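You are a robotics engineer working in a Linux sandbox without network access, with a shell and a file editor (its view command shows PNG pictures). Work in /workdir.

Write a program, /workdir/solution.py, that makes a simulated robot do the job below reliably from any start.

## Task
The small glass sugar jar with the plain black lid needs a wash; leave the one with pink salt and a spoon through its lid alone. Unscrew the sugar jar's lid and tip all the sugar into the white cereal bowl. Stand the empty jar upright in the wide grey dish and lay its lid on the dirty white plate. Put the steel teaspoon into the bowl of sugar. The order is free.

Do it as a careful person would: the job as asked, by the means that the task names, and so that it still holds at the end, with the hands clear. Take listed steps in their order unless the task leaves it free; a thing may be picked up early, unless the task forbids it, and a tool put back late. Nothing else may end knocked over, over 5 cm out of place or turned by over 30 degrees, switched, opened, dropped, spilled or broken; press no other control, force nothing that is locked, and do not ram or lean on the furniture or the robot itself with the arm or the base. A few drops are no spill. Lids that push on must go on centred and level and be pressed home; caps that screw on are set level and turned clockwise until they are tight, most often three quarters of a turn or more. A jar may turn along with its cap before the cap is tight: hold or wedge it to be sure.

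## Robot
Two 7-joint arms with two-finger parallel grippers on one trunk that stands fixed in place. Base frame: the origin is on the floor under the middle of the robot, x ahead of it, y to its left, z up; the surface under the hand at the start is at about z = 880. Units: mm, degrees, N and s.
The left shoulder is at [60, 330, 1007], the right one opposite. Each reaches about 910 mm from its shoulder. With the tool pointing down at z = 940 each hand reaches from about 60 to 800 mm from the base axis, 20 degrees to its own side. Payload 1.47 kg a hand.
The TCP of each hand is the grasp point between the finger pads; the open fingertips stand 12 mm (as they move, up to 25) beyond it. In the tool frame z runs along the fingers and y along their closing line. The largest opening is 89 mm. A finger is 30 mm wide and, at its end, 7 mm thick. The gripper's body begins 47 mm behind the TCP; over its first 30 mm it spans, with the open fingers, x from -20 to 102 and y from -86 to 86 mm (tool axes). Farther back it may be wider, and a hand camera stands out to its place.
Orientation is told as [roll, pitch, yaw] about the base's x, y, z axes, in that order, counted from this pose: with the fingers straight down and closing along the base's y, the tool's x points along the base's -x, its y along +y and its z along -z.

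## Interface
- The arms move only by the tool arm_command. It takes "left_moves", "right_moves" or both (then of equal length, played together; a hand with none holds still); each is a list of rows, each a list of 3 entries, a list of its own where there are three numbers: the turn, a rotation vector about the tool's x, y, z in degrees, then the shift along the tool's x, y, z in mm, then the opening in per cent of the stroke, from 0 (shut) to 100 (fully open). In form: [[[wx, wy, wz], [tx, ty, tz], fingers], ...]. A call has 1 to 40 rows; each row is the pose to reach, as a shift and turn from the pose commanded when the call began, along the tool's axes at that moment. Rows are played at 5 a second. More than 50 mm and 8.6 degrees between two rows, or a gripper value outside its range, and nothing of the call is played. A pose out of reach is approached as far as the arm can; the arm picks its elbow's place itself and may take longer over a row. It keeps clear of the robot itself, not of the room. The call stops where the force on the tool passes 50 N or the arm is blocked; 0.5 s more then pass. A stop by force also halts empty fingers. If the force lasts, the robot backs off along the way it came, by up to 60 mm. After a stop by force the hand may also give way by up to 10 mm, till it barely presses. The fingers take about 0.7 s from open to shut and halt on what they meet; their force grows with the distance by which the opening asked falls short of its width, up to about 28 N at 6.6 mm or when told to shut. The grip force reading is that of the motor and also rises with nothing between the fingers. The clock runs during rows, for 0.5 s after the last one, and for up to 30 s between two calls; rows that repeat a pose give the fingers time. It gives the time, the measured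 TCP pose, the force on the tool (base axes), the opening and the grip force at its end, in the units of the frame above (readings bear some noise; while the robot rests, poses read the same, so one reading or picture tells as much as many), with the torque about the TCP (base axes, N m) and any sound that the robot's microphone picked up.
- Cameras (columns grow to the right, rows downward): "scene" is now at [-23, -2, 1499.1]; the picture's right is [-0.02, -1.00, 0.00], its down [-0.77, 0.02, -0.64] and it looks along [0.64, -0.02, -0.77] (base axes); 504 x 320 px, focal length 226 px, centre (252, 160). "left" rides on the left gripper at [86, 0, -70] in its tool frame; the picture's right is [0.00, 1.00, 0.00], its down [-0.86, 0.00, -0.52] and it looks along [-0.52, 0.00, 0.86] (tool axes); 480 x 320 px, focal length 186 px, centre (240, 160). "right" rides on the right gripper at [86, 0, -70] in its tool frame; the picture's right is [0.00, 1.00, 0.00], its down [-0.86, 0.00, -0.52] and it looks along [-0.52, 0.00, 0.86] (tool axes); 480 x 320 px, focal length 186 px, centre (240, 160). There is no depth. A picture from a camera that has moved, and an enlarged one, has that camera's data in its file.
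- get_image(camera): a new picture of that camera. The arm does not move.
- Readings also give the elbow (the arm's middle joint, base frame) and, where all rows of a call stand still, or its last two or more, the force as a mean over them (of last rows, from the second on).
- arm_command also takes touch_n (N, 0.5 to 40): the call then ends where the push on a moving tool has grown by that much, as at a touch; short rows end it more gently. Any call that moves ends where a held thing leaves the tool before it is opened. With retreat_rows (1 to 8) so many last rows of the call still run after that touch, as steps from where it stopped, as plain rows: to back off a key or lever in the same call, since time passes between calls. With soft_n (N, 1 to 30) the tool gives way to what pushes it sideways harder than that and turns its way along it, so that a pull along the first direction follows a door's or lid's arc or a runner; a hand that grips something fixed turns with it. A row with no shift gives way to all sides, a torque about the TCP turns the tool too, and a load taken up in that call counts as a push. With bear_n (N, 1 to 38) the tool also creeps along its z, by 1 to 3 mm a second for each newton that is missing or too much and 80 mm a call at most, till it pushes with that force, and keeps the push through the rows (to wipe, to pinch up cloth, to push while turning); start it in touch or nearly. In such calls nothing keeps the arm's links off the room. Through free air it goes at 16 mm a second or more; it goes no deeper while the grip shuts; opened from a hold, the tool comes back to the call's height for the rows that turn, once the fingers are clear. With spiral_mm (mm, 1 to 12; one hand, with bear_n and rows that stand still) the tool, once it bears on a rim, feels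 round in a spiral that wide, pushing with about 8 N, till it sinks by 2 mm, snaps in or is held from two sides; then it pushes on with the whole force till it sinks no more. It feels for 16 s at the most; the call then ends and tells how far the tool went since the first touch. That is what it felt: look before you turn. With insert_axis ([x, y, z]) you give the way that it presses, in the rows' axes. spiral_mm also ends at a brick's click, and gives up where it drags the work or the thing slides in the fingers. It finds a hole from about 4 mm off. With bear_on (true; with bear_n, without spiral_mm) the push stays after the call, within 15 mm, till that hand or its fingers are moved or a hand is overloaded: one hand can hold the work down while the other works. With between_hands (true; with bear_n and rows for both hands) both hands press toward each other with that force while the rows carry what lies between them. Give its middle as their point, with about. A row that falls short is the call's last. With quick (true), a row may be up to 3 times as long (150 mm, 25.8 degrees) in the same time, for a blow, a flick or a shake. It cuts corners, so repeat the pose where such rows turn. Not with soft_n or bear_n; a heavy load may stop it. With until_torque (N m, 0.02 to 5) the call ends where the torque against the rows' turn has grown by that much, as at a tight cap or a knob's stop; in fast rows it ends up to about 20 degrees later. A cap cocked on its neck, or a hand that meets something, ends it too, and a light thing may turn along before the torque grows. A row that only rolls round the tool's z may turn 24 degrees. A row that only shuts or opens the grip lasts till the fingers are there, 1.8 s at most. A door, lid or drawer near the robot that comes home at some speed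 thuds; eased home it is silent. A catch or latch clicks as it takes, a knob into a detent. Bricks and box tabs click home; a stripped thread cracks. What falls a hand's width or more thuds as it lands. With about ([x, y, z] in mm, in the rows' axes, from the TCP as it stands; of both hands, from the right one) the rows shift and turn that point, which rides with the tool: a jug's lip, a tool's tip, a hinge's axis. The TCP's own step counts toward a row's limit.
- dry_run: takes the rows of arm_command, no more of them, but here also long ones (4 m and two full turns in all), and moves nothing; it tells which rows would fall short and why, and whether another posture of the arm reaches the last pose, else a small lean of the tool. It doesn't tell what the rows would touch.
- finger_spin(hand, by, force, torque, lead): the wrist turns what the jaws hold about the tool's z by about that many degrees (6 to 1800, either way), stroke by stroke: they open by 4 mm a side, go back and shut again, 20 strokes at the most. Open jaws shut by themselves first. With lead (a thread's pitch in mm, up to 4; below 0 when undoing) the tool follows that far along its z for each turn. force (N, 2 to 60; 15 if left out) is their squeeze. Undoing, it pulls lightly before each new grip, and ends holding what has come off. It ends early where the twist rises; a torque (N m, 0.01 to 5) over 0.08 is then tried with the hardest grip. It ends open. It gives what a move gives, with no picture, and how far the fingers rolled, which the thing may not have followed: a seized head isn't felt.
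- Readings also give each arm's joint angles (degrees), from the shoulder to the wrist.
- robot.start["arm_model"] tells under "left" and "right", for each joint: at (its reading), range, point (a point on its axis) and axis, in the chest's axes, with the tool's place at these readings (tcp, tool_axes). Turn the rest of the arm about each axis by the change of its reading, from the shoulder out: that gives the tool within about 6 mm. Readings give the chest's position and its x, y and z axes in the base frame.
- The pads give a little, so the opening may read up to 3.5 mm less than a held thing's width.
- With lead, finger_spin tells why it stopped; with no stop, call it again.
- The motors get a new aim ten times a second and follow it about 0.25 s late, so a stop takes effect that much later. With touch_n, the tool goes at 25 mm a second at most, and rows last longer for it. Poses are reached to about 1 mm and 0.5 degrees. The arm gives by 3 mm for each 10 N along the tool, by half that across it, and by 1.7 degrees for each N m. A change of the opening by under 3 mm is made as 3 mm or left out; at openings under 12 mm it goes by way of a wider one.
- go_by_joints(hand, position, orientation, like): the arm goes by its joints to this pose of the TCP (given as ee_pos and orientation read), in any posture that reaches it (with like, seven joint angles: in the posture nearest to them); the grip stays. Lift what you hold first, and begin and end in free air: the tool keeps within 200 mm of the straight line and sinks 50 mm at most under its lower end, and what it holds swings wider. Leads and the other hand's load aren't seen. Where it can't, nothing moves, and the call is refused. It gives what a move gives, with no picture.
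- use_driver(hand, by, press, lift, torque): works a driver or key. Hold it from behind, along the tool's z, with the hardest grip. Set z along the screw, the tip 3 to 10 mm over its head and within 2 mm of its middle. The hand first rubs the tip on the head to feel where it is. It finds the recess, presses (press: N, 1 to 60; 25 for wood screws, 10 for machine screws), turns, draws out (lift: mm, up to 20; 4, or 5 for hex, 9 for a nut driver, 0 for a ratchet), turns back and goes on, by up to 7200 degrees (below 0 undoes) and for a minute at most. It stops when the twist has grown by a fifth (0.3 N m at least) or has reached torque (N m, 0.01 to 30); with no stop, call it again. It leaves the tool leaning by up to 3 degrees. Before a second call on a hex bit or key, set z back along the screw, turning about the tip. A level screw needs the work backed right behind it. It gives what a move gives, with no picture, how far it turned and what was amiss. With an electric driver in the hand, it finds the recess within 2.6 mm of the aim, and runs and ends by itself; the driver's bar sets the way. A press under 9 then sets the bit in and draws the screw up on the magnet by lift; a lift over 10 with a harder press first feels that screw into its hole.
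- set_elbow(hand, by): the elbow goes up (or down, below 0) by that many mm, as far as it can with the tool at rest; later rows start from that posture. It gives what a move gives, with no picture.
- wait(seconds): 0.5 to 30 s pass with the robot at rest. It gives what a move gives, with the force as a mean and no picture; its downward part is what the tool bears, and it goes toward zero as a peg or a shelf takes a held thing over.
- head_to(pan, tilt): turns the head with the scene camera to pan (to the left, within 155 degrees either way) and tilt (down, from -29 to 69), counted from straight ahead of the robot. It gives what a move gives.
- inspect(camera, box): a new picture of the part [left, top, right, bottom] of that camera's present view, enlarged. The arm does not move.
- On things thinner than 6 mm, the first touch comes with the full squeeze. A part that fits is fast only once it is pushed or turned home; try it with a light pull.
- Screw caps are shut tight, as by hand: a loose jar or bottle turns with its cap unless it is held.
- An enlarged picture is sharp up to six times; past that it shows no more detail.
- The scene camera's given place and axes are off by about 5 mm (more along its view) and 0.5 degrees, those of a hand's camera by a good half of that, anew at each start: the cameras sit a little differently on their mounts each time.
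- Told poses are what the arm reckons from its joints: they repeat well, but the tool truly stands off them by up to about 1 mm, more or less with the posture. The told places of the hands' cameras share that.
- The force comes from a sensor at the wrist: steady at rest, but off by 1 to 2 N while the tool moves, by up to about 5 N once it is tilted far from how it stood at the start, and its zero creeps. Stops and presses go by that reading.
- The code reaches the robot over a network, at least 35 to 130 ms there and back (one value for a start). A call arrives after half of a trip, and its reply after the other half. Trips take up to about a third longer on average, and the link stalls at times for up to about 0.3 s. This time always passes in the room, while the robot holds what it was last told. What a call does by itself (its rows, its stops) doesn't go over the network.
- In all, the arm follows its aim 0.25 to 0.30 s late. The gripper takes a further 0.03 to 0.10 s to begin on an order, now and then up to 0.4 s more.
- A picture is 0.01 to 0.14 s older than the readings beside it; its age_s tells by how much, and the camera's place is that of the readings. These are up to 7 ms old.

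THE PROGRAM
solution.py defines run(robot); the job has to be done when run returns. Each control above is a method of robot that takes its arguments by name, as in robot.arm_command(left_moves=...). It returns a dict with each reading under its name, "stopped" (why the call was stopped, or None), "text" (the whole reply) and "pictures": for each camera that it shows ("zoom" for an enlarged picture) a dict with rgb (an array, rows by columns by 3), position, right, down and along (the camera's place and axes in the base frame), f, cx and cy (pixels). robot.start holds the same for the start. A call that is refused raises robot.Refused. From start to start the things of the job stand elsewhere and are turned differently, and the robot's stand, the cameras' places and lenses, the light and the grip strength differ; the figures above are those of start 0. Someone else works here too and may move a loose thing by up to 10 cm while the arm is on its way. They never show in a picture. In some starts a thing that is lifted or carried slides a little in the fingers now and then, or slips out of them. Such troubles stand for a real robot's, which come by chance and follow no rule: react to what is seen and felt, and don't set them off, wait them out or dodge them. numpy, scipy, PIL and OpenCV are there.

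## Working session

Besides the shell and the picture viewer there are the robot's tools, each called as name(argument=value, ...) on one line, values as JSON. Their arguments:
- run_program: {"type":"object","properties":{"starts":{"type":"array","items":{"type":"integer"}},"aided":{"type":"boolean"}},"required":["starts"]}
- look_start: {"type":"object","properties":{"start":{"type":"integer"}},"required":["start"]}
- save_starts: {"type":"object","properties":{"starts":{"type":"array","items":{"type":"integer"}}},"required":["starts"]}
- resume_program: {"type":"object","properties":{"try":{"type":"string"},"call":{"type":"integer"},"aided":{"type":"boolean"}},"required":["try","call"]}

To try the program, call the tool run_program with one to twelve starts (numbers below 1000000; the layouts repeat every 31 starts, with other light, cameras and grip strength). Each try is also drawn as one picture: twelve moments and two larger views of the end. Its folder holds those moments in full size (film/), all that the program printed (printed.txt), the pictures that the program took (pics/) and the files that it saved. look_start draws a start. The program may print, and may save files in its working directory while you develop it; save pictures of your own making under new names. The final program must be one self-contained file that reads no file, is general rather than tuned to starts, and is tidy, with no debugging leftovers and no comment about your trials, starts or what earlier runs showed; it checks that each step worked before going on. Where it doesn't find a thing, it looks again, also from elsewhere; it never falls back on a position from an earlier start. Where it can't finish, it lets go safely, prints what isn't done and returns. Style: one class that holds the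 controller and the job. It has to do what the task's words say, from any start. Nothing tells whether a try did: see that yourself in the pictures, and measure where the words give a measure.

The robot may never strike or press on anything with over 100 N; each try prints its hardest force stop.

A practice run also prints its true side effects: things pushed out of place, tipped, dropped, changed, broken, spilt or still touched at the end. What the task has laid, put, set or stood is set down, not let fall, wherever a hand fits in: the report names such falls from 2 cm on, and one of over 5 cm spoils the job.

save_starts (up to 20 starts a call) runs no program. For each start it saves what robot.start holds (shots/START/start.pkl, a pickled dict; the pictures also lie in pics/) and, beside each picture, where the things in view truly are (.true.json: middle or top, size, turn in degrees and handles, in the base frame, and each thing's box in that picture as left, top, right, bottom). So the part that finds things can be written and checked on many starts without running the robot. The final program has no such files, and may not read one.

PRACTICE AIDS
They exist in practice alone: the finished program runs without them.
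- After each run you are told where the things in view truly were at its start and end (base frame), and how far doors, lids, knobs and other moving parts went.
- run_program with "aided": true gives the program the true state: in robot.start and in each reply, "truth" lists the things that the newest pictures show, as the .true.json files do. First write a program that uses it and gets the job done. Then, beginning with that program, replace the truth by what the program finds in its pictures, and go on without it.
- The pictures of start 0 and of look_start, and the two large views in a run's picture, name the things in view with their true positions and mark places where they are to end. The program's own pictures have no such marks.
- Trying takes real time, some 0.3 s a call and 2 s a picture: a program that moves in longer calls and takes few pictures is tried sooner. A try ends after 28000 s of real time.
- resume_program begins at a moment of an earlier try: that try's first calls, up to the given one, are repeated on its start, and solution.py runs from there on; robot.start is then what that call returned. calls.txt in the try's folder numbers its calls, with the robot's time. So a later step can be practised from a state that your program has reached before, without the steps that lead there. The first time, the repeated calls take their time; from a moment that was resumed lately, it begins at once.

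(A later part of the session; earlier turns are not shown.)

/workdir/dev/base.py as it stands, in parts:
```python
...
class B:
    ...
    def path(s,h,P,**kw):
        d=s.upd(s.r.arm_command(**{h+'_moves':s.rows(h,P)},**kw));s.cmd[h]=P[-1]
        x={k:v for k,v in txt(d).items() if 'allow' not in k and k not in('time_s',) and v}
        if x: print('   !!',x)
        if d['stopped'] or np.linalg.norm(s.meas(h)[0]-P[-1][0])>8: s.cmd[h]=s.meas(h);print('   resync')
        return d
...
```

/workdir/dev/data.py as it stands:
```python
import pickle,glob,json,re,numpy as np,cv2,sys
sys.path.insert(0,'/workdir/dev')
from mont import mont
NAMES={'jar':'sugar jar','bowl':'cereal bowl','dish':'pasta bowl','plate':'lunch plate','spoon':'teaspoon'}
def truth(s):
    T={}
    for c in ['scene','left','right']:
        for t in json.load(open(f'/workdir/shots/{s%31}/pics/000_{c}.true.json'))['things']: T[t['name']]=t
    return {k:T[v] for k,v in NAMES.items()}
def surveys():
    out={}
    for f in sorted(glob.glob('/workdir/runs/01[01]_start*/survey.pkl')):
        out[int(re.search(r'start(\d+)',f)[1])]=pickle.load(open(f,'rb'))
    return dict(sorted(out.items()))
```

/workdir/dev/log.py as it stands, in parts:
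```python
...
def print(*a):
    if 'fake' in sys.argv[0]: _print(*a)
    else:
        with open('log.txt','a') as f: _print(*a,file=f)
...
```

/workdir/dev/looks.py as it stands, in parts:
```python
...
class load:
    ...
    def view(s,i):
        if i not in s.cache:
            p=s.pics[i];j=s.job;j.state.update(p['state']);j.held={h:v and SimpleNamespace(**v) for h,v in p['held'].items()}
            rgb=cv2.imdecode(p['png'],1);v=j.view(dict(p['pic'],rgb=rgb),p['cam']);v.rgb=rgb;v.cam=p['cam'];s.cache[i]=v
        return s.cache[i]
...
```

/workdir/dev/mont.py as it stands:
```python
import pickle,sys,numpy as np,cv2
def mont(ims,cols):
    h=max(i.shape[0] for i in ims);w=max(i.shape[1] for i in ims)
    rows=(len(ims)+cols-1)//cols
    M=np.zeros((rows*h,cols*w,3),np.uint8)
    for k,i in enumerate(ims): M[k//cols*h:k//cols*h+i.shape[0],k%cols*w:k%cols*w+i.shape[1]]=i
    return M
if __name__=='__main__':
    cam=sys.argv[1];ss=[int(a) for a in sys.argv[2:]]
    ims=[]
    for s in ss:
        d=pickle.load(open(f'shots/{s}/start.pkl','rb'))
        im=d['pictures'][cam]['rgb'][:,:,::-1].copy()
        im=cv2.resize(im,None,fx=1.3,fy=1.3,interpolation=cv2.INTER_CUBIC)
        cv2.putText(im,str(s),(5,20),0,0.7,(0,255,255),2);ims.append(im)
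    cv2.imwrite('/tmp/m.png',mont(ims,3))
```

```bash
cd /workdir && cat src/e_job.py
```

```text
    # ------------------------------------------------------------------ plans

    def toward(self, hand, place):
        return bearing(place - self.arms[hand].points[0])

    def jar_load(self, grip):
        """The jar as it lies in the hand: its axis and its balls, in tool axes."""
        axis = facing(0.0, grip[0])[2]
        foot = along(JAR_DEPTH) - grip[1] * axis
        edge = foot + 9 * axis + 25 * level(np.arange(0, 360, 45)) @ facing(0.0, grip[0])
        balls = np.r_[np.c_[foot + along([40, 80], axis), [36] * 2], np.c_[edge, [10] * 8]]
        return SimpleNamespace(name="jar", grip=grip, axis=axis, foot=foot, width=JAR_WIDTH, balls=balls)

    def lid_load(self, width):
        return SimpleNamespace(name="lid", width=width, balls=np.c_[24 * level(np.arange(0, 360, 60)) + along(10), [12] * 6])

    def plan_side(self, hand, grip, foot, placing=False, favour=None, near=None):
        """Plan to take the jar from the side at foot(), or to stand it there."""
        def script(heading, back):
            tool = facing(heading, grip[0])
            tcp = foot() + along(grip[1]) - JAR_DEPTH * tool[..., 2]
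            poses = [(tcp - along(back, level(heading)) + along(110), tool), (tcp, tool), (tcp + along(LIFT), tool)]
            cost = ((back - 60) / 40) ** 2 + (0 if favour is None else ((heading - favour) / 60) ** 4)
            return poses[::-1] if placing else poses, cost

        ahead = self.toward(hand, foot())
        ranges = [(ahead - 85, ahead + 85), (10, 80)]
        if placing:
            return self.plan(hand, script, ranges, ("jar", "counter", "dish"), near=near, load=self.jar_load(grip))
        return self.plan(hand, script, ranges, ("jar",), near=near)

    def plan_twist(self, hand, hold):
        """Plan the strokes on the lid, with the camera turned away from the holding hand."""
        def script(first, span, back):
            last, top = np.minimum(first + span, 50), self.at["jar"] + along(LID_TOP + 0 * first)
            begin, end = facing(hold.values[0] + first, 90), facing(hold.values[0] + last, 90)
            above = top + along(100) - along(back, level(self.toward(hand, self.at["jar"])))
            poses = [(above, begin), (top + along(35), begin), (top, begin), (top, end), (top + along(40), end)]
            return poses, ((100 - last + first) / 18) ** 2 + (back / 30) ** 2

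        return self.plan(hand, script, [(-50, 0), (50, 110), (0, 70)], touch=("jar",), partner=hold.keys[1])

    def plan_lid(self, hand, placing=False, **scene):
        """Plan to take the loose lid from above, or to lay it on the plate."""
        def script(heading, lean, short):
            tool = facing(heading, 90 - lean)
            tcp = place() - along(short, level(ahead))
            poses = [(tcp + along(100) - along(30, level(ahead)), tool), (tcp + along(LIFT), tool), (tcp, tool)]
            return [poses[1], poses[2], poses[1], poses[0]] if placing else poses, (lean / 5) ** 2 + (short / 8) ** 2

        def place():
            return self.at["plate"] + along(SHAPES["plate"][3] + LID_GRIP) if placing else self.at["lid"] + along(LID_GRIP + 2)

        ahead = self.toward(hand, place())
        return self.plan(hand, script, [(ahead - 150, ahead + 150), (-14, 14), (0, 20 * placing)],
                         ("counter", "plate", "lid"), load=self.lid_load(JAR_WIDTH) if placing else None, **scene)

    def plan_pour(self, hand, **scene):
        """Plan to roll the jar over the bowl till it stands on its head."""
        load = self.jar_load(HIGH_GRIP)
        mouth = along(JAR_DEPTH) + (JAR_HEIGHT - HIGH_GRIP[1]) * load.axis

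        def script(heading, way, last_pitch, drift, lift):
            poses = []
            for roll, height in ((0, 200), (50, 175), (90, 152), (112, 142), (134, 146), (156, 152), (178, 152)):
                pitch = HIGH_GRIP[0] + (last_pitch - HIGH_GRIP[0]) * max(0, roll / 90 - 1)
                tool = facing(heading + drift * roll / 180, pitch, np.where(way < 0, -roll, roll))
                place = self.at["bowl"] + along(height + lift * roll / 180) - 28 * (tool @ load.axis) * (1, 1, 0)
                poses.append((place - tool @ mouth, tool))
            return poses, ((last_pitch + 4) / 5) ** 2 + (drift / 25) ** 2 + (lift / 15) ** 2

        ahead = self.toward(hand, self.at["bowl"])
        return self.plan(hand, script, [(ahead - 85, ahead + 85), (-1, 1), (-8, 12), (-40, 40), (0, 30)],
                         opening=JAR_WIDTH, load=load, **scene)

    def plan_pinch(self, hand, flip):
        """Plan to pinch the spoon's handle, the camera over its head (flip 0) or its end (180)."""
        def script(lean, sway):
            heading = self.spoon_heading + flip
            tool = turn(along(sway, level(heading))) @ facing(heading, 90 - lean)
            tip = self.at["spoon"] - SPOON_GRIP * level(self.spoon_heading)
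            rise = 1 + 16 * np.abs(tool[..., 2, 0]) + 10 * np.abs(tool[..., 2, 1])
            tcp = tip + along(rise) - 25 * tool[..., 2]
            poses = [(tcp - 40 * tool[..., 2] + along(50), tool), (tcp, tool), (tcp + along(LIFT), tool)]
            return poses, (lean / 10) ** 2 + (sway / 4) ** 2

        return self.plan(hand, script, [(-40, 40), (-10, 10)], opening=SPOON_OPENING, touch=("counter",))

    def spoon_load(self, pinch):
        """The spoon as it lies in the hand: its axes, its head and its balls, in tool axes."""
        tcp, tool = pinch.poses()[1]
        points = (self.at["spoon"] + along(5) + along([50, 0, -60], level(self.spoon_heading)) - tcp) @ tool
        return SimpleNamespace(name="spoon", axes=tool.T @ turn(along(self.spoon_heading)), head=points[0],
                               width=2.0, balls=np.c_[points, [14] * 3])

    def plan_dip(self, hand, load, **scene):
        """Plan to lower the spoon, head first, till it lies in the sugar and leans on the rim."""
        def script(heading, slope):
            tool = turn(along(heading)) @ turn(along(slope, np.array([0, 1, 0]))) @ load.axes.T
            tcp = self.at["bowl"] + along(SHAPES["bowl"][3] + 12) + 10 * level(heading) - tool @ load.head
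            poses = [(tcp + along(70), tool), (tcp, tool), (tcp - 50 * tool[..., 2] + along(60), tool)]
            return poses, ((slope - 38) / 5) ** 2

        return self.plan(hand, script, [(-180, 180), (35, 50)], ("counter", "bowl"), SPOON_OPENING, load=load, **scene)

    def plan_unscrewing(self, foot):
        """The best way to share holding and twisting between the hands, were the jar at foot."""
        options, kept = [], self.at["jar"]
        self.at["jar"] = foot
        for holder in sorted(HANDS, key=lambda hand: -apart(self.at["plate"], self.arms[hand].points[0])):
            turner = OTHER[holder]
            hold = self.plan_side(holder, LOW_GRIP, lambda: self.at["jar"], favour=self.toward(turner, foot))
            twist = self.plan_twist(turner, hold)
            lay = self.plan_lid(turner, placing=True, near=twist.keys[-1], partner=hold.keys[1])
            options.append(SimpleNamespace(hold=hold, cost=max(hold.cost, twist.cost, lay.cost)))
            if options[-1].cost < GOOD:
                break
        self.at["jar"] = kept
        return cheapest(options)

    def plan_carry(self, goal, grips):
        """The best hand and grip to carry the jar to goal()."""
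        options = []
        for grip in grips:
            for hand in HANDS:
                take = self.plan_side(hand, grip, lambda: self.at["jar"])
                put = self.plan_side(hand, grip, goal, placing=True, near=take.keys[-1])
                options.append(SimpleNamespace(hand=hand, grip=grip, cost=max(take.cost, put.cost)))
            if cheapest(options).cost < GOOD:
                break
        return cheapest(options)

    def free_spots(self):
        """Bare places between the things on the counter, those handiest for both arms first."""
        spots = self.spots
        gaps = [apart(spots, place) - SHAPES[name][1] for name, place in self.at.items() if name in SHAPES and name != "jar"]
        gap = np.min(gaps + [self.room(spots + along(10))], 0)
        reach = np.array([apart(spots, self.arms[hand].points[0]) for hand in HANDS])
        cost = np.sum(((reach - 530) / 70) ** 2, 0) + (np.maximum(0, 140 - gap) / 25) ** 2
        chosen = []
        for spot in spots[np.argsort(cost)][gap[np.argsort(cost)] > 60]:
            if len(chosen) < 5 and all(apart(spot, other) > 55 for other in chosen):
                chosen.append(spot)
        return chosen

    # ------------------------------------------------------------------ handling

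    def approach(self, name, planner):
        """Go to a plan's first pose and look again; plan anew if the thing is no longer there."""
        for _ in range(6):
            plan = planner()
            if plan.cost > BEARABLE:
                raise RuntimeError(f"the {plan.hand} hand has no safe way to the {name or 'jar'}")
            self.travel(plan.hand, plan.first)
            if not self.in_reach(plan.hand, plan.way() + plan.poses()):
                self.refused.append((plan.hand, plan.keys[-1]))
                continue
            self.move(plan.hand, *(plan.way()[1:] or plan.poses()[:1]), step=25)
            if name is None or not self.has_moved(name, refine=not self.held[plan.hand]):
                return plan
        raise RuntimeError(f"the {plan.hand} hand did not get to the {name or 'jar'}")

    def close_in(self, name, plan, index, short=0.0):
        """Go to a plan's key pose, or so far short over it, in stages, keeping an eye on the thing."""
        for _ in range(6):
            tcp, tool = plan.poses()[index]
            stages = between(self.aim[plan.hand], (tcp + along(short), tool), 45, 30)
            self.move(plan.hand, stages[0])
            if self.has_moved(name, [plan.hand]):
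                raise RuntimeError(f"the {name} was moved")
            if len(stages) == 1:
                break
        return plan.poses()

    def alone(self, plan):
        """Get the other arm out of a plan's way."""
        self.park(OTHER[plan.hand])
        return plan

    def hold_jar(self, hand, grip, **wishes):
        """Close a hand round the standing jar."""
        self.release(hand)
        plan = self.approach("jar", lambda: self.plan_side(hand, grip, lambda: self.at["jar"], **wishes))
        self.move(hand, self.close_in("jar", plan, 1)[1])
        self.grip(hand, "jar", JAR_WIDTH - 6, JAR_WIDTH + 5)
        self.centre_jar(hand)
        return plan

    def centre_jar(self, hand):
        """The jar stands midway between the fingers that are shut on it."""
        tcp, tool = self.pose(hand)
        self.at["jar"][:2] += ((tcp - self.at["jar"]) @ tool[:, 1]) * tool[:2, 1]

    def lift_jar(self, hand, grip):
        plan = self.hold_jar(hand, grip)
        above = plan.poses()[2]
        self.held[hand], self.came_from = self.jar_load(grip), self.at.pop("jar")
        self.move(hand, above)

    def set_down(self, hand, pose):
        """Lower what a hand holds to about this pose, till it touches."""
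        self.move(hand, (pose[0] + along(LIFT), pose[1]))
        return self.move(hand, (pose[0] - along(12), pose[1]), step=4, touch=3.5)

    def stand_jar(self, hand, name, foot):
        grip = self.held[hand].grip
        plan = self.approach(name, lambda: self.plan_side(hand, grip, foot, placing=True))
        if self.poured and self.grains_in_jar(hand) > 0.25:
            print("Some sugar is still in the jar.")
            self.poured = self.pours >= POURS
        _, down, away = plan.poses()
        if not self.set_down(hand, down):
            raise RuntimeError("the jar found nothing to stand on")
        self.release(hand)
        self.at["jar"] = foot().copy()
        self.move(hand, away)
        self.has_moved("jar", [hand], refine=True)

    def dish_floor(self):
        return self.at["dish"] + along(SHAPES["dish"][3])

    def carry_jar(self, carry, name, foot):
        self.park(OTHER[carry.hand])
        self.lift_jar(carry.hand, carry.grip)
        self.stand_jar(carry.hand, name, foot)

    def bring_jar_near(self):
        """Give a plan for unscrewing, first moving the jar if both hands cannot work on it where it is."""
        best = self.plan_unscrewing(self.at["jar"])
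        if best.cost < 1.5 * GOOD:
            return best
        move = None
        for spot in self.free_spots():
            there = self.plan_unscrewing(spot)
            if there.cost < best.cost - 5:
                carry = self.plan_carry(spot.copy, CARRY_GRIPS)
                if carry.cost < min(best.cost, BEARABLE):
                    best, move = there, (carry, None, spot.copy)
            if best.cost < GOOD:
                break
        if move:
            self.carry_jar(*move)
        return best

    # ------------------------------------------------------------------ steps of the job

    def unscrew(self):
        shared = self.bring_jar_near()
        holder = shared.hold.hand
        turner = OTHER[holder]
        self.park(turner)
        hold = self.hold_jar(holder, LOW_GRIP, favour=self.toward(turner, self.at["jar"]), near=shared.hold.first)
        hold.keys[1] = self.joints(holder)
        twist = self.approach(None, lambda: self.plan_twist(turner, hold))
        self.move(turner, twist.poses()[1])
        self.has_moved("jar", [turner], refine=True)
        self.centre_jar(holder)
        _, near, (top, begin), (_, end), away = twist.poses()
        rise = THREAD_PITCH * turn_between(begin, end)[2] / 360
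        self.move(turner, near)
        at_rest = self.force(turner)[2]
        for stroke in range(12):
            grip = top + along(min(stroke * rise, 3))
            self.move(turner, (grip, begin), step=20, angle=20)
            width = self.grip(turner, "lid", JAR_WIDTH - 4, JAR_WIDTH + 7)
            self.move(turner, (grip + along(rise), end), angle=8)
            if self.comes_off(turner, at_rest):
                break
            self.release(turner)
        else:
            raise RuntimeError("the lid did not come off")
        self.held[turner] = self.lid_load(width)
        self.opened = True
        self.move(turner, away, step=10)
        self.lay_lid(turner)
        self.release(holder)
        self.move(holder, hold.poses()[0])

    def comes_off(self, hand, at_rest):
        """Pull lightly at the lid, a little at a time; ease off again if it holds."""
        start = self.aim[hand]
        for _ in range(4):
            self.shift(hand, along(4))
            if at_rest - self.force(hand)[2] > 3:
                self.move(hand, start)
                return False
        return True

    def lay_lid(self, hand):
        _, down, *away = self.approach("plate", lambda: self.plan_lid(hand, placing=True)).poses()
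        if not self.set_down(hand, down):
            raise RuntimeError("the lid found nothing to lie on")
        self.release(hand)
        self.at["lid"] = down[0] - along(LID_GRIP)
        self.move(hand, *away)
        self.has_moved("lid", [hand], refine=True)
        self.park(hand)

    def fetch_lid(self):
        def best_grip():
            options = [self.plan_lid(hand) for hand in HANDS]
            for take in options:
                take.cost = max(take.cost, self.plan_lid(take.hand, placing=True, near=take.keys[1]).cost)
            return self.alone(cheapest(options))

        plan = self.approach("lid", best_grip)
        hand = plan.hand
        self.release(hand)
        _, above, down = self.close_in("lid", plan, 1)
        self.move(hand, above, down)
        self.held[hand] = self.lid_load(self.grip(hand, "lid", JAR_WIDTH - 4, JAR_WIDTH + 7))
        del self.at["lid"]
        self.move(hand, above)

    def fetch_open_jar(self):
        options = []
        for hand in HANDS:
            take = self.plan_side(hand, HIGH_GRIP, lambda: self.at["jar"])
            tip = self.plan_pour(hand, near=take.keys[-1])
            put = self.plan_side(hand, HIGH_GRIP, self.dish_floor, placing=True, near=tip.keys[0])
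            options.append(SimpleNamespace(hand=hand, cost=max(take.cost, tip.cost) + min(put.cost, 2 * GOOD) / 3))
        self.lift_jar(self.alone(cheapest(options)).hand, HIGH_GRIP)

    def pour(self, hand):
        plan = self.approach("bowl", lambda: self.plan_pour(hand))
        poses = plan.poses()
        self.move(hand, *poses[:3])
        if self.has_moved("bowl"):
            return self.move(hand, *poses[1::-1])
        poses = plan.poses()
        self.move(hand, *poses[2:], angle=3)
        self.shake(hand)
        self.move(hand, *poses[-2::-1])
        self.poured, self.pours = True, self.pours + 1

    def put_jar_down(self, hand):
        if self.poured and self.plan_side(hand, self.held[hand].grip, self.dish_floor, placing=True).cost < 2 * GOOD:
            self.stand_jar(hand, "dish", self.dish_floor)
        else:
            self.stand_jar(hand, None, (self.free_spots() + [self.came_from])[0].copy)

    def shake(self, hand):
        tcp, tool = self.aim[hand]
        self.move(hand, *[(tcp + along(12), tool), (tcp, tool)] * 3, (tcp, tool), (tcp, tool))

    def put_jar_in_dish(self):
        self.carry_jar(self.plan_carry(self.dish_floor, CARRY_GRIPS), "dish", self.dish_floor)

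    def fetch_spoon(self):
        def best_pinch():
            options = [self.plan_pinch(hand, flip) for hand in HANDS for flip in (0, 180)]
            for pinch in options:
                if pinch.cost < BEARABLE:
                    dip = self.plan_dip(pinch.hand, self.spoon_load(pinch), near=pinch.keys[-1])
                    pinch.cost = max(pinch.cost, dip.cost)
            return self.alone(cheapest(options))

        for hand in HANDS:
            self.park(hand)
        pinch = self.approach("spoon", best_pinch)
        hand = pinch.hand
        self.release(hand, SPOON_OPENING)
        _, down, away = self.close_in("spoon", pinch, 1, short=18)
        self.move(hand, (down[0] + along(12), down[1]))
        if self.move(hand, (down[0] - along(4), down[1]), step=3, touch=3):
            self.shift(hand, along(1.5))
        self.grip(hand, "spoon", 1.5, 14)
        self.held[hand] = self.spoon_load(pinch)
        del self.at["spoon"]
        self.move(hand, away)

    def dip_spoon(self, hand):
        plan = self.approach("bowl", lambda: self.plan_dip(hand, self.held[hand]))
        above, down, away = plan.poses()
        self.move(hand, above, (down[0] + along(20), down[1]))
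        self.move(hand, down, step=4, touch=2.5)
        self.release(hand, SPOON_OPENING)
        self.move(hand, away)
        self.release(hand)
        self.dipped = self.handle_in_bowl(self.snap(hand), plan.values[0] + 180) > 0.45

    # ------------------------------------------------------------------ the whole job

    def lies_in(self, name, vessel, slack):
        return name in self.at and vessel in self.at and apart(self.at[name], self.at[vessel]) < slack

    def undone(self):
        tasks = {"the lid is not unscrewed": self.opened,
                 "the lid is not on the plate": self.lies_in("lid", "plate", 50),
                 "the sugar is not in the bowl": self.poured,
                 "the jar is not in the dish": self.poured and self.lies_in("jar", "dish", 40),
                 "the spoon is not in the bowl": self.dipped}
        return [task for task, done in tasks.items() if not done]

    def next_step(self):
        """What to do next, or None if it is time to look round."""
        for hand, held in self.held.items():
            if held:
                with_jar = self.pour if self.opened and not self.poured else self.put_jar_down
                return partial({"lid": self.lay_lid, "spoon": self.dip_spoon, "jar": with_jar}[held.name], hand)
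        if not self.opened:
            return self.unscrew
        if not self.lies_in("lid", "plate", 50):
            return self.fetch_lid
        if not self.poured:
            return self.fetch_open_jar
        if not self.lies_in("jar", "dish", 40):
            return self.put_jar_in_dish
        return self.fetch_spoon if "spoon" in self.at else None

    def back_off(self):
        """Open the empty hands and draw them up and away from the counter."""
        for hand in sorted(HANDS, key=lambda hand: self.aim[hand][1][2, 2]):
            tcp, tool = self.aim[hand]
            if self.held[hand] or tcp[2] > COUNTER + 200:
                continue
            self.release(hand, STROKE if self.state[f"{hand}_width"] > SPOON_OPENING + 5 else SPOON_OPENING)
            with suppress(RuntimeError):
                self.shift(hand, along(50) - 15 * tool[:, 2])
                self.shift(hand, along(40) - 30 * level(self.toward(hand, tcp)))

    def let_go(self, hand):
        """Put down what a hand still holds, without doing more of the job."""
        if self.held[hand].name == "jar":
            return self.stand_jar(hand, None, (self.free_spots() + [self.came_from])[0].copy)
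        self.shift(hand, along(COUNTER - self.aim[hand][0][2]), step=5, touch=3)
        self.release(hand, self.state[f"{hand}_width"] + 20)

    def run(self):
        troubles = Counter()
        for _ in range(ROUNDS):
            try:
                self.survey()
                if not self.undone():
                    return
                for _ in range(8):
                    step = self.next_step()
                    if step is None:
                        break
                    step()
            except RuntimeError as trouble:
                print(f"Trouble: {trouble}.")
                self.back_off()
                troubles[str(trouble)] += 1
                if max(troubles.values()) > 3:
                    break
        for hand in HANDS:
            with suppress(RuntimeError):
                if self.held[hand]:
                    self.let_go(hand)
                self.back_off()
                self.park(hand)
        print(f"Not done: {', '.join(self.undone()) or 'the last check'}.")


def run(robot):
    Job(robot).run()
```

```bash
cd /workdir && cat dev/log.py dev/aid.py dev/ev.sh dev/inh.py dev/looks.py; ls; ls runs 2>/dev/null | tail -20
```

```text
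import time,sys,traceback,pickle
_print=print
def print(*a):
    if 'fake' in sys.argv[0]: _print(*a)
    else:
        with open('log.txt','a') as f: _print(*a,file=f)
def P(*a): print(*[np.round(x,1).tolist() if isinstance(x,(np.ndarray,float,np.floating)) else x for x in a])
def _wrap(name,after):
    f=getattr(Job,name)
    def g(s,*a,**k):
        t=time.process_time();r=f(s,*a,**k);after(s,r,time.process_time()-t,*a,**k);return r
    setattr(Job,name,g)
_wrap('plan',lambda s,r,t,*a,**k:P('      plan',a[1].__qualname__.split('.')[1],a[0],'cost',r.cost,r.values,r.keys[1].round().astype(int),'%.1fs'%t))
_wrap('route',lambda s,r,t,*a,**k:P('      route',a[0],len(r),[int(np.abs(x).max()) for x in np.diff([s.joints(a[0])]+r,axis=0)]))
def _sw(s,r,t,h,g):
    if not r: P('!! swing failed' if abs(s.joints(h)[1])>6 else '      swing failed',h,s.joints(h),g,s.state.get('text','')[:0])
_wrap('swing',_sw)
def _mv(s,r,t,h,*a,**k):
    d=s.state;P('   ',d['time_s'],sys._getframe(2).f_code.co_name,h,d[h+'_ee_pos'],'F',d[h+'_ft_force'],'T',d[h+'_ft_torque'],'w',d[h+'_width'],d[h+'_grip_force'],'touch' if r is True else '')
_wrap('move',_mv);_wrap('fingers',_mv)
_wrap('in_reach',lambda s,r,t,h,p: r or P('!! dry run refused',h,s.state['time_s'],[v for k,v in s.robot.dry_run(**s.rows(h,p)).items() if 'short' in k]))
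_wrap('approach',lambda s,r,t,n,p:P('      use',f'{n}/{r.hand[0]}:{r.cost:.0f}',r.values,r.keys[1].round().astype(int)))
SEEN=set();PICS=[];LOOKED=[];REPLIES=[]
def _vw(s,r,t,pic,cam):
    r.id=len(PICS);PICS.append(dict(pic={k:v for k,v in pic.items() if k!='rgb'},png=cv2.imencode('.png',pic['rgb'])[1],cam=cam,state={k:v for k,v in s.state.items() if k.startswith(('left','right','time'))},held={h:v and dict(vars(v)) for h,v in s.held.items()}))
_wrap('view',_vw)
def _fd(s,r,t,name,views,centre,span):
    where='/'.join(f.name for f in traceback.extract_stack() if f.name in('survey','close_in','approach','unscrew','pour','hold_jar','stand_jar','lay_lid','fetch_lid','fetch_spoon','dip_spoon'))
    LOOKED.append(dict(name=name,ids=[v.id for v in views],centre=np.array(centre),span=span,opened=s.opened,where=where,place=r.place,score=r.score,heading=r.heading,h0=s.spoon_heading,at={k:v.copy() for k,v in s.at.items()}))
    P('      find',len(LOOKED)-1,name,where,r.place,r.heading if name=='spoon' else '','score %.2f shown %.2f'%(r.score,r.shown),'off',apart(r.place,centre),'%.1fs'%t)
_wrap('find',_fd)
_hb=Job.handle_in_bowl
def _hb2(s,v,h):
    r=_hb(s,v,h);LOOKED.append(dict(name='handle',ids=[v.id],where='handle',opened=True,at={k:v.copy() for k,v in s.at.items()},heading=h));P('!! handle %.2f'%r,'controls',['%.2f'%_hb(s,v,h+d) for d in(45,-45)],'pic',v.id);return r
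Job.handle_in_bowl=_hb2
_wrap('grains_in_jar',lambda s,r,t,h:P('!! grains %.2f'%r if r>.12 else '      grains %.2f'%r))
def _nt(s,r,t,d):
    if d.get('stopped') and 'as much as was asked' not in d['stopped']: P('!! stopped',s.state['time_s'],d['stopped'])
    for k in d:
        if k not in s.robot.start and k not in('stopped','text','truth') and d[k] and 'mean force' not in k and 'allow' not in k and 'stopped' not in k and (k,str(d[k])) not in SEEN: SEEN.add((k,str(d[k])));P('!! key',s.state['time_s'],k,d[k])
_wrap('note',_nt)
class Spy:
    def __init__(s,r): s.r=r;s.n=0;s.t=time.time()
    def __getattr__(s,k):
        v=getattr(s.r,k)
        if k in('start','Refused'): return v
        def f(**a):
            s.n+=1
            if s.n>1200 or time.time()-s.t>2400: raise SystemError('too long')
            d=v(**a)
            if k in('get_image','inspect'): REPLIES.append({'truth':d.get('truth')})
            return d
        return f
def run(robot):
    job=None
    try: job=Job(Spy(robot));job.run();P('Done',job.state['time_s'])
    except Exception as e:
        print(traceback.format_exc());print('!! CRASH',repr(e));_print('CRASH',repr(e))
    pickle.dump(dict(pics=PICS,looked=LOOKED,start={k:v for k,v in robot.start.items() if k!='pictures'},clutter=job and job.clutter is not None and job.clutter.sum(0).astype(np.uint8)),open('looks.pkl','wb'))
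import pickle
NAMES={'jar':'sugar jar','bowl':'cereal bowl','dish':'pasta bowl','plate':'lunch plate','spoon':'teaspoon','lid':'sugar jar lid'}
def _truth(s,d):
    tr=d.get('truth') or []
    T=s.__dict__.setdefault('T',{})
    for t in (tr['things'] if isinstance(tr,dict) else tr):
        o=T.get(t['name']);T[t['name']]=t
        n={v:k for k,v in NAMES.items()}.get(t['name'])
        if o and n and n in s.at and apart(np.array(o['centre']),np.array(t['centre']))>8 and apart(s.at[n],np.array(t['centre']))>12:
            P('!! MOVED',n,o['centre'],t['centre'],t.get('tilt'),'t',s.state['time_s'],'hand dist before',[round(np.linalg.norm(p-o['centre'])) for p in s.__dict__.get('lastp',[])],'after',[round(np.linalg.norm(s.pose(h)[0]-o['centre'])) for h in HANDS],[f.name for f in traceback.extract_stack()[-7:-2]])
    s.lastp=[s.pose(h)[0] for h in HANDS]
    return T
_note0=Job.note
def note(s,d):
    _note0(s,d);_truth(s,d)
    for h in HANDS:
        if s.held[h] and 'time_s' in d and NAMES[s.held[h].name] in [t['name'] for t in d.get('truth') or []]:
            t=s.T[NAMES[s.held[h].name]];p,R=s.pose(h);P('        inhand',s.held[h].name,(np.array(t['centre'])-p)@R,t.get('tilt'),s.state[h+'_width'])
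    return d
Job.note=note
_find=Job.find
def find(s,name,views,centre,span):
    f=_find(s,name,views,centre,span)
    if 'T' not in s.__dict__: _truth(s,s.robot.start)
    for r in REPLIES: _truth(s,r)
    REPLIES.clear()
    t=s.T.get(NAMES[name]);LOOKED[-1]['truth']=t
    if t:
        c=np.array(t['centre'],float);e=apart(f.place,c);dh=(f.heading-t['yaw']+180)%360-180 if name=='spoon' else 0
        bad=f.score<FOUND+.05 or e>(12 if name in('jar','lid','spoon') else 22) or abs(dh)>10
        P('!! poor' if bad else '        true',name,'err',(f.place-c)[:2],dh,'score %.2f shown %.2f'%(f.score,f.shown),len(LOOKED)-1,LOOKED[-1]['where'])
        if bad and TRUST: f.place=np.r_[c[:2],f.place[2]];f.heading=t['yaw'];f.score=1
    return f
Job.find=find
TRUST=False
#!/bin/bash
# ev.sh RUN : notable lines of each try
for d in $(ls -d /workdir/runs/$1_start* | sort -V); do echo "== ${d##*/}"; grep -E "^!!|Trouble|Some|Error|^Not|^Done" $d/log.txt | grep -v "!! key.* so far" | cut -c1-${2:-220}; done
import glob,re,sys,numpy as np
for f in sorted(glob.glob(f'/workdir/runs/{sys.argv[1]}/log.txt')):
    last=None;out=[];t=''
    for l in open(f):
        m=re.match(r'\s+(\d+\.\d) (\w+) (left|right)',l)
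        if m:
            t=m[1]+' '+m[2]
            if m[2]=='grip': last=None
        m=re.search(r'inhand (\w+) (\[.*\]) (\S+) (\S+)',l)
        if m:
            p=np.array(eval(m[2]))
            if last is None or last[0]!=m[1]:
                if m[1]=='jar' and np.abs(p-[-23,0,10]).max()>7: out.append(f'FIRST {m[1]} {p.round()} {t}')
            elif np.abs(p-last[1]).max()>3: out.append(f'{m[1]} {(p-last[1]).round()} tilt {m[3]} w {m[4]} after {t}')
            last=(m[1],p)
    if out: print(f.split('/')[-2],' | '.join(out))
import sys,pickle,glob,time,re;sys.path[:0]=['/workdir','/workdir/dev']
import solution as S
from solution import *
from mont import mont
class load:
    def __init__(s,f):
        d=pickle.load(open(f if f.endswith('.pkl') else f'/workdir/runs/{f}/looks.pkl','rb'));s.__dict__.update(d);s.cache={};s.name=f.replace('/looks.pkl','').split('/')[-1]
        s.job=S.Job(SimpleNamespace(start=dict(d['start'],pictures={})))
    def view(s,i):
        if i not in s.cache:
            p=s.pics[i];j=s.job;j.state.update(p['state']);j.held={h:v and SimpleNamespace(**v) for h,v in p['held'].items()}
            rgb=cv2.imdecode(p['png'],1);v=j.view(dict(p['pic'],rgb=rgb),p['cam']);v.rgb=rgb;v.cam=p['cam'];s.cache[i]=v
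        return s.cache[i]
    def h0(s,k):
        P=[l for l in s.looked[:k] if l['name']=='spoon' and l.get('truth')];return P[-1]['truth']['yaw'] if P else 0
    def find(s,k,prior=True):
        l=s.looked[k];V=[s.view(i) for i in l['ids']];s.job.opened=l['opened'];s.job.at=dict(l['at']) if prior else {};s.job.spoon_heading=l.get('h0',s.h0(k));return s.job.find(l['name'],V,l['centre'],l['span'])
def overlay(v):
    im=v.rgb[:,:,::-1].copy();m=(v.layers[...,3]==1).astype(np.uint8)
    cv2.drawContours(im,cv2.findContours(m,cv2.RETR_LIST,cv2.CHAIN_APPROX_NONE)[0],-1,(0,0,255),1);return im
def ring(im,j,v,name,p,col,heading=0):
    if name=='spoon': X=p+along(8)+along(np.linspace(-70,70,15),level(heading))
    else: X=p+along(LOOKS[name][0][0][1])+LOOKS[name][0][0][0]*level(np.arange(0,360,10.))
    for u in j.project(v,X):
        if abs(u).max()<5000: cv2.circle(im,tuple(int(x+.5) for x in u),1,col,-1)
if __name__=='__main__':  # looks.py cols run:k run:k ...
    ims=[]
    for a in sys.argv[2:]:
        r,k=a.split(':');L=load(r);l=L.looked[int(k)];f=L.find(int(k));n='open jar' if l['name']=='jar' and l['opened'] else l['name']
        for i in l['ids']:
            v=L.view(i);im=overlay(v);ring(im,L.job,v,n,f.place,(0,255,0),f.heading)
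            if l.get('truth'): ring(im,L.job,v,n,np.r_[l['truth']['centre'][:2],f.place[2]],(255,0,255),l['truth']['yaw'])
            cv2.putText(im,f'{a} {n} {f.score:.2f}',(3,14),0,.5,(0,255,255));ims.append(im)
    cv2.imwrite('/tmp/m.png',mont(ims,int(sys.argv[1])))
dev
pics
runs
shots
solution.py
src
src_016
start0
016_start15
016_start20
016_start27
016_start3
016_start6
016_start7
016_start8
016_start9
017_start32
017_start33
017_start35
017_start36
017_start43
017_start44
017_start47
017_start48
017_start49
017_start50
017_start51
017_start55
```

```bash
cd /workdir && cat dev/fake.py
```

```text
"""kinematic stand-in for checking the planner offline"""
import sys,pickle,json,io,contextlib,time,traceback;sys.path[:0]=['/workdir','/workdir/dev']
import numpy as np
import solution as S
from types import SimpleNamespace as NS
from data import truth,NAMES
class Fake:
    class Refused(Exception): pass
    def __init__(s,n):
        s.n=n;s.start=pickle.load(open(f'/workdir/shots/{n}/start.pkl','rb'));s.T=truth(n);s.start['truth']=list(s.T.values())
        s.j=S.Job(s);s.q={h:s.j.joints(h) for h in S.HANDS};s.aim=dict(s.j.aim);s.w={h:89 for h in S.HANDS};s.t=0;s.k=0
    def rep(s,stop=None):
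        d={'stopped':stop,'time_s':round(s.t,1)}
        for h in S.HANDS:
            p,R=[x[0] for x in s.j.forward(h,s.q[h])[:2]]
            d.update({h+'_ee_pos':p.round(1).tolist(),h+'_orientation':S.Rotation.from_matrix(R@S.TOOL_DOWN).as_euler('xyz',degrees=True).tolist(),h+'_joint angles':s.q[h].tolist(),h+'_width':s.w[h],h+'_ft_force':[0,0,0]})
        return d
    def go_by_joints(s,hand,position,orientation,like):
        s.t+=.8+np.abs(s.q[hand]-like).max()/45;s.q[hand]=np.array(like);s.aim[hand]=tuple(x[0] for x in s.j.forward(hand,like)[:2]);return s.rep()
    def dry_run(s,**k): return {}
    def head_to(s,**k): return s.rep()
    def arm_command(s,touch_n=None,**k):
        (h,rows),=k.items();h=h[:-6];p0,R0=s.aim[h]
        for w,t,g in rows:
            s.aim[h]=(p0+R0@t,R0@S.turn(np.array(w,float)));s.q[h]=s.j.inverse(h,s.q[h][None],s.aim[h],4)[0];s.t+=.2
            s.w[h]=g*.89 if g else (6 if s.w[h]<40 else 66)
        s.t+=.6
        return s.rep('touch' if touch_n else None)
def snap(j,*a,**k): return None
S.Job.handle_in_bowl=lambda *a:1;S.Job.grains_in_jar=lambda *a:0
def find(j,name,views,centre,span):
    t=j.robot.T.get(name);p=j.at[name] if name in j.at else np.array(t['centre'][:2]+[880.])
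    return NS(score=1,place=p.copy(),heading=t['yaw'] if t else 0,doubt=3,shown=1)
_mc=S.Job.map_clutter
def map_clutter(j,views):
    import glob,cv2
    fs=[f for f in sorted(glob.glob('/workdir/runs/*/looks.pkl')) if int(f.split('_start')[1].split('/')[0])%31==j.robot.n%31]
    if not fs: return _mc(j,j.first_views)
    from looks import load
    L=load(fs[-1]);ids=L.looked[0]['ids'];_mc(j,[L.view(i) for i in range(max(ids)+2)])
S.Job.snap=snap;S.Job.find=find;S.Job.map_clutter=map_clutter
if __name__=='__main__':
    for n in map(int,sys.argv[1:]):
        r=Fake(n);buf=io.StringIO();t=time.time();err=''
        with contextlib.redirect_stdout(buf):
            try: r.job=S.Job(r);r.job.run()
            except Exception as e: err=repr(e);traceback.print_exc(file=buf)
        open(f'/tmp/fake{n}.txt','w').write(buf.getvalue())
        L=buf.getvalue().split('\n');used=[]
        for i,l in enumerate(L):
            if l.strip().startswith('plan'): last=l.split()
            if l.strip().startswith('use'): used.append(l.split()[1])
            if 'Trouble' in l: used.append(l)
        print(n,'cpu %.0f'%(time.time()-t),'t %.0f'%r.t,err,' '.join(used),flush=True)
```

```bash
cd /workdir && ls runs/017_start43; grep -n "true bowl\|poor bowl\|find.*bowl\|use \|Trouble\|!!" runs/017_start43/log.txt | cut -c1-170 | head -70
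```

```text
calls.txt
film
film.png
log.txt
looks.pkl
pics
printed.txt
solution.py
7:      find 0 bowl survey [516.6, 15.5, 880.0]  score 0.72 shown 4.69 off 153.6 1.1s
8:        true bowl err [-3.4, -0.5] 0 score 0.72 shown 4.69 0 survey
35:      use jar/r:2 [87.2, 64.4] [-42, 22, 42, 118, 66, 67, -130]
52:      use None/r:1 [89.4, 51.5, 0.0, 10.8] [-44, -12, 37, 150, 78, 86, -141]
68:      use jar/r:1 [-33.6, 59.4] [23, 5, 46, 145, -76, 91, 150]
83:      use None/l:3 [-44.1, 88.3, 0.0] [35, 20, 25, 83, -9, 79, -18]
115:      use plate/l:0 [-113.7, 0.1, 0.0, 1.6, -18.7] [-4, 40, 17, 71, -12, 70, -101]
140:      use jar/r:1 [-32.1, 59.0] [15, -11, 49, 148, -68, 74, 138]
157:      find 20 bowl pour/approach [510.1, 32.8, 880.0]  score 0.68 shown 0.74 off 18.5 0.1s
158:        true bowl err [-9.9, 16.8] 0 score 0.68 shown 0.74 20 pour/approach
159:      use bowl/r:4 [-3.1, -0.5, -0.0, 11.7, 16.1, 47.3, 12.4] [6, -8, 37, 133, -101, 39, 76]
162:      find 21 bowl pour [514.7, 19.3, 880.0]  score 1.08 shown 1.49 off 4.2 0.1s
163:        true bowl err [-5.3, 3.3] 0 score 1.08 shown 1.49 21 pour
184:Trouble: the right arm found no way.
188:      find 22 bowl survey [509.8, 33.6, 880.0]  score 0.72 shown 0.75 off 19.3 0.1s
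189:        true bowl err [-10.2, 17.6] 0 score 0.72 shown 0.75 22 survey
197:!! poor spoon err [-4.5, -0.2] 2.0 score 0.41 shown 0.28 26 survey
219:      use dish/r:4 [-64.0, 51.1, 1.8, 28.2] [-39, -15, 64, 147, -70, 65, 135]
240:      use spoon/r:2 [1.6, 0.1] [14, 37, 2, 75, 0, 66, -37]
257:      find 33 bowl dip_spoon/approach [510.3, 23.4, 880.0]  score 0.87 shown 2.04 off 10.2 0.1s
258:        true bowl err [-9.7, 7.4] 0 score 0.87 shown 2.04 33 dip_spoon/approach
259:      use bowl/r:1 [-53.0, 38.0, 17.8, 64.9] [10, 27, 21, 91, 31, 72, -109]
267:!! handle 0.86 controls ['0.18', '0.22'] pic 58
269:      find 35 bowl survey [509.3, 18.0, 880.0]  score 1.08 shown 3.00 off 15.6 0.1s
270:        true bowl err [-3.7, 2.0] 0 score 1.08 shown 3.00 35 survey
```

```bash
cd /workdir && python - <<'E'
import pickle
d=pickle.load(open('runs/017_start43/looks.pkl','rb'))
for k,l in enumerate(d['looked']):
    if l['name']=='bowl': print(k,l['where'],d['pics'][l['ids'][0]]['state']['time_s'],l['truth'] and (l['truth']['centre'],l['truth'].get('yaw')))
E
tail -40 runs/017_start43/log.txt | cut -c1-200
```

```text
0 survey 12.1 ([520.0, 16.0, 914.0], 161.0)
20 pour/approach 173.6 ([520.0, 16.0, 914.0], 161.0)
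21 pour 177.6 ([520.0, 16.0, 914.0], 161.0)
22 survey 202.8 ([520.0, 16.0, 914.0], 161.0)
33 dip_spoon/approach 283.8 ([520.0, 16.0, 914.0], 161.0)
35 survey 296.1 ([513.0, 16.0, 914.0], 150.0)
      use spoon/r:2 [1.6, 0.1] [14, 37, 2, 75, 0, 66, -37]
    270.0 release right [681.4, -157.2, 996.3] F [-0.3, 0.1, -0.4] T [-0.02, -0.05, 0.0] w 29.5 0.0 
    271.0 close_in right [684.2, -154.3, 960.0] F [-0.2, 0.3, 0.0] T [-0.04, -0.04, 0.0] w 29.5 0.1 
      find 31 spoon fetch_spoon/close_in [679.8, -163.2, 880.0] -132.0 score 0.72 shown 0.85 off 2.4 0.5s
        true spoon err [-0.2, -0.2] -2.0 score 0.72 shown 0.85 31 fetch_spoon/close_in
    272.6 close_in right [687.4, -152.0, 924.2] F [-0.4, 0.3, -0.4] T [-0.05, -0.06, 0.0] w 29.5 0.0 
      find 32 spoon fetch_spoon/close_in [677.6, -165.2, 880.0] -131.2 score 0.57 shown 0.63 off 4.9 0.5s
        true spoon err [-2.4, -2.2] -1.2 score 0.57 shown 0.63 32 fetch_spoon/close_in
    273.9 fetch_spoon right [687.3, -151.9, 918.5] F [-0.1, 0.3, -0.4] T [-0.04, -0.02, 0.01] w 29.5 0.0 
    275.9 fetch_spoon right [687.1, -152.3, 904.8] F [-0.5, 0.4, 0.4] T [-0.04, -0.05, 0.01] w 29.5 0.0 touch
    276.7 shift right [687.3, -152.5, 906.3] F [-0.4, 0.2, -0.1] T [-0.03, -0.07, 0.0] w 29.5 0.1 
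    277.9 grip right [687.2, -152.5, 906.3] F [-0.3, 0.1, -0.2] T [-0.03, -0.06, 0.0] w 7.6 27.6 
        inhand spoon [-13.2, 0.3, 19.0] 2 7.6
    279.1 fetch_spoon right [687.1, -152.4, 928.4] F [-0.1, 0.6, -0.6] T [-0.05, -0.03, 0.0] w 7.6 27.8 
      plan plan_dip right cost 0.6 [-53.0, 38.0, 17.8, 64.9] [10, 27, 21, 91, 31, 72, -109] 1.0s
        inhand spoon [-12.9, 0.5, 19.3] 38 7.6
    283.8 approach right [495.0, 53.7, 1026.1] F [-0.1, 0.3, -0.8] T [0.02, 0.03, 0.01] w 7.6 27.4 
      find 33 bowl dip_spoon/approach [510.3, 23.4, 880.0]  score 0.87 shown 2.04 off 10.2 0.1s
        true bowl err [-9.7, 7.4] 0 score 0.87 shown 2.04 33 dip_spoon/approach
      use bowl/r:1 [-53.0, 38.0, 17.8, 64.9] [10, 27, 21, 91, 31, 72, -109]
        inhand spoon [-13.0, 0.4, 19.9] 38 7.6
    285.5 dip_spoon right [495.3, 53.5, 975.6] F [-0.2, 0.0, -0.6] T [0.02, 0.0, -0.01] w 7.6 28.2 
        inhand spoon [-13.0, 0.3, 19.9] 38 7.6
    287.5 dip_spoon right [496.3, 52.6, 957.6] F [0.6, -1.0, 0.4] T [0.01, 0.04, 0.01] w 7.6 27.8 touch
    288.7 release right [495.7, 54.0, 958.3] F [0.1, -0.5, 1.6] T [0.11, 0.01, -0.02] w 29.5 0.3 
    290.5 dip_spoon right [512.9, 29.2, 1054.3] F [-0.2, 0.2, -0.7] T [0.03, 0.01, -0.01] w 29.5 0.0 
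    291.7 release right [513.0, 29.6, 1054.3] F [-0.2, 0.0, -0.7] T [0.05, 0.02, -0.01] w 88.8 0.1 
!! handle 0.86 controls ['0.18', '0.22'] pic 58
      route right 1 [81]
      find 35 bowl survey [509.3, 18.0, 880.0]  score 1.08 shown 3.00 off 15.6 0.1s
        true bowl err [-3.7, 2.0] 0 score 1.08 shown 3.00 35 survey
      find 36 dish survey [466.5, -368.3, 880.0]  score 1.06 shown 3.00 off 3.4 0.1s
        true dish err [-3.5, 1.7] 0 score 1.06 shown 3.00 36 survey
      find 37 plate survey [701.0, 253.1, 880.0]  score 1.15 shown 2.87 off 2.5 0.1s
        true plate err [-4.0, 3.1] 0 score 1.15 shown 2.87 37 survey
      find 38 jar survey [468.6, -368.3, 886.0]  score 0.82 shown 3.00 off 3.1 0.0s
        true jar err [-3.4, 3.7] 0 score 0.82 shown 3.00 38 survey
      find 39 lid survey [699.1, 255.4, 886.0]  score 1.24 shown 3.00 off 3.5 0.0s
        true lid err [-5.9, 3.4] 0 score 1.24 shown 3.00 39 survey
Done 296.1
```

```bash
cd /workdir && ls runs/017_start43/film; grep -h "release" runs/017_start*/log.txt | grep "w 29\|w 30" | awk '{print}' | grep -v "F \[-\?0\.[0-9], -\?0\.[0-9], -\?0\.[0-9]\]" | cut -c1-150; for d in runs/017_start*; do echo $d $(grep -A3 "dip_spoon.*touch\|dip_spoon.* 9[456][0-9]\.[0-9]\]" $d/log.txt | grep "release\|touch" | cut -c1-130 | tr -s ' ' | tr '\n' '|'); done
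```

```text
00_0s.png
01_17s.png
02_46s.png
03_59s.png
04_80s.png
05_101s.png
06_134s.png
07_162s.png
08_187s.png
09_214s.png
10_267s.png
11_296s.png
    262.3 release right [448.3, 262.9, 955.8] F [1.5, 0.8, 0.5] T [-0.14, 0.23, -0.02] w 30.0 0.0 
    288.7 release right [495.7, 54.0, 958.3] F [0.1, -0.5, 1.6] T [0.11, 0.01, -0.02] w 29.5 0.3 
    149.0 release right [423.5, -82.2, 1016.0] F [0.2, -1.2, -0.2] T [0.08, 0.04, 0.17] w 30.0 0.1 
    302.7 release right [708.8, -142.9, 996.4] F [0.3, -1.0, 0.3] T [0.16, 0.05, 0.0] w 29.6 0.0 
runs/017_start32 226.9 release right [305.0, 180.1, 957.0] F [0.4, 0.2, -0.1] T [0.01, 0.04, 0.06] w 29.6 0.0 | 229.9 release right [316.1, 152.9, 1058.1] F [0.4, 0.2, -0.1] T [0.0, 0.04, 0.06] w 88.4 0.2 |
runs/017_start33 262.3 release right [448.3, 262.9, 955.8] F [1.5, 0.8, 0.5] T [-0.14, 0.23, -0.02] w 30.0 0.0 | 265.6 release right [420.9, 247.4, 1056.3] F [1.4, 1.0, 0.4] T [-0.17, 0.22, -0.05] w 88.9 0.0 |
runs/017_start35 270.9 release right [491.9, -114.9, 956.0] F [-0.7, 0.1, 0.1] T [0.04, -0.09, 0.04] w 29.9 0.1 | 274.1 release right [473.9, -88.0, 1054.5] F [-0.4, -0.2, 0.0] T [0.06, -0.05, 0.03] w 88.7 0.0 |
runs/017_start36 233.1 release right [656.9, 12.9, 954.5] F [-0.4, -0.6, -0.3] T [0.06, -0.06, 0.0] w 30.0 0.1 | 236.1 release right [628.8, 12.7, 1055.9] F [-0.6, -0.4, -0.2] T [0.04, -0.08, 0.0] w 88.9 0.1 |
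runs/017_start43 287.5 dip_spoon right [496.3, 52.6, 957.6] F [0.6, -1.0, 0.4] T [0.01, 0.04, 0.01] w 7.6 27.8 touch| 288.7 release right [495.7, 54.0, 958.3] F [0.1, -0.5, 1.6] T [0.11, 0.01, -0.02] w 29.5 0.3 | 291.7 release right [513.0, 29.6, 1054.3] F [-0.2, 0.0, -0.7] T [0.05, 0.02, -0.01] w 88.8 0.1 |
runs/017_start44 236.6 release right [722.9, -27.6, 955.2] F [0.2, -0.3, 0.2] T [0.01, 0.02, 0.03] w 30.1 0.2 | 240.0 release right [711.2, -61.6, 1050.3] F [0.3, -0.3, -0.1] T [0.04, 0.02, 0.04] w 88.8 0.0 |
runs/017_start47 226.0 release right [318.6, 277.5, 955.2] F [0.1, 0.3, -0.3] T [-0.01, -0.02, 0.0] w 30.0 0.1 | 229.2 release right [319.4, 246.1, 1054.7] F [0.1, 0.1, 0.0] T [-0.02, -0.02, -0.01] w 88.8 0.0 |
runs/017_start48 323.9 release right [416.4, 252.9, 956.0] F [0.3, -0.3, 0.5] T [-0.02, -0.02, -0.02] w 30.0 0.1 | 326.9 release right [435.1, 232.5, 1057.5] F [0.2, -0.2, 0.5] T [-0.03, -0.03, -0.02] w 88.8 0.0 |
runs/017_start49 224.0 release right [620.1, 58.5, 956.3] F [-0.2, -0.9, 0.5] T [0.06, -0.01, 0.06] w 30.0 0.0 | 227.0 release right [589.9, 52.5, 1055.6] F [0.0, -0.8, 0.3] T [0.06, -0.01, 0.07] w 88.4 0.0 |
runs/017_start50 233.4 release right [629.2, -124.5, 961.8] F [0.4, -0.2, 0.1] T [0.02, 0.06, -0.02] w 30.0 0.2 | 236.4 release right [619.1, -114.2, 1070.5] F [0.3, -0.5, 0.1] T [0.06, 0.05, 0.0] w 88.8 0.1 |
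runs/017_start51 238.7 release right [320.7, 55.7, 954.7] F [-0.2, -0.1, 0.6] T [0.02, -0.09, 0.03] w 30.4 0.1 | 241.7 release right [347.1, 65.9, 1055.7] F [-0.2, -0.2, 0.0] T [0.01, -0.03, 0.0] w 88.9 0.1 |
runs/017_start55 339.6 release right [393.3, -66.5, 956.9] F [-0.3, 0.1, 0.6] T [-0.05, -0.08, -0.01] w 30.0 0.0 | 342.7 release right [415.2, -90.9, 1054.6] F [-0.1, 0.2, 0.3] T [-0.05, -0.04, 0.0] w 88.8 0.0 |
```

```bash
cd /workdir && python - <<'E'
import sys;sys.path[:0]=['/workdir','/workdir/dev']
from looks import *
L=load('017_start43')
ims=[L.view(i).rgb[:,:,::-1] for i in (55,56,57,58)]
print([(L.pics[i]['cam'],L.pics[i]['state']['time_s']) for i in (55,56,57,58)])
cv2.imwrite('/tmp/m.png',mont([cv2.resize(i,None,fx=1.5,fy=1.5) for i in ims],2))
E
```

```text
(no output)
```

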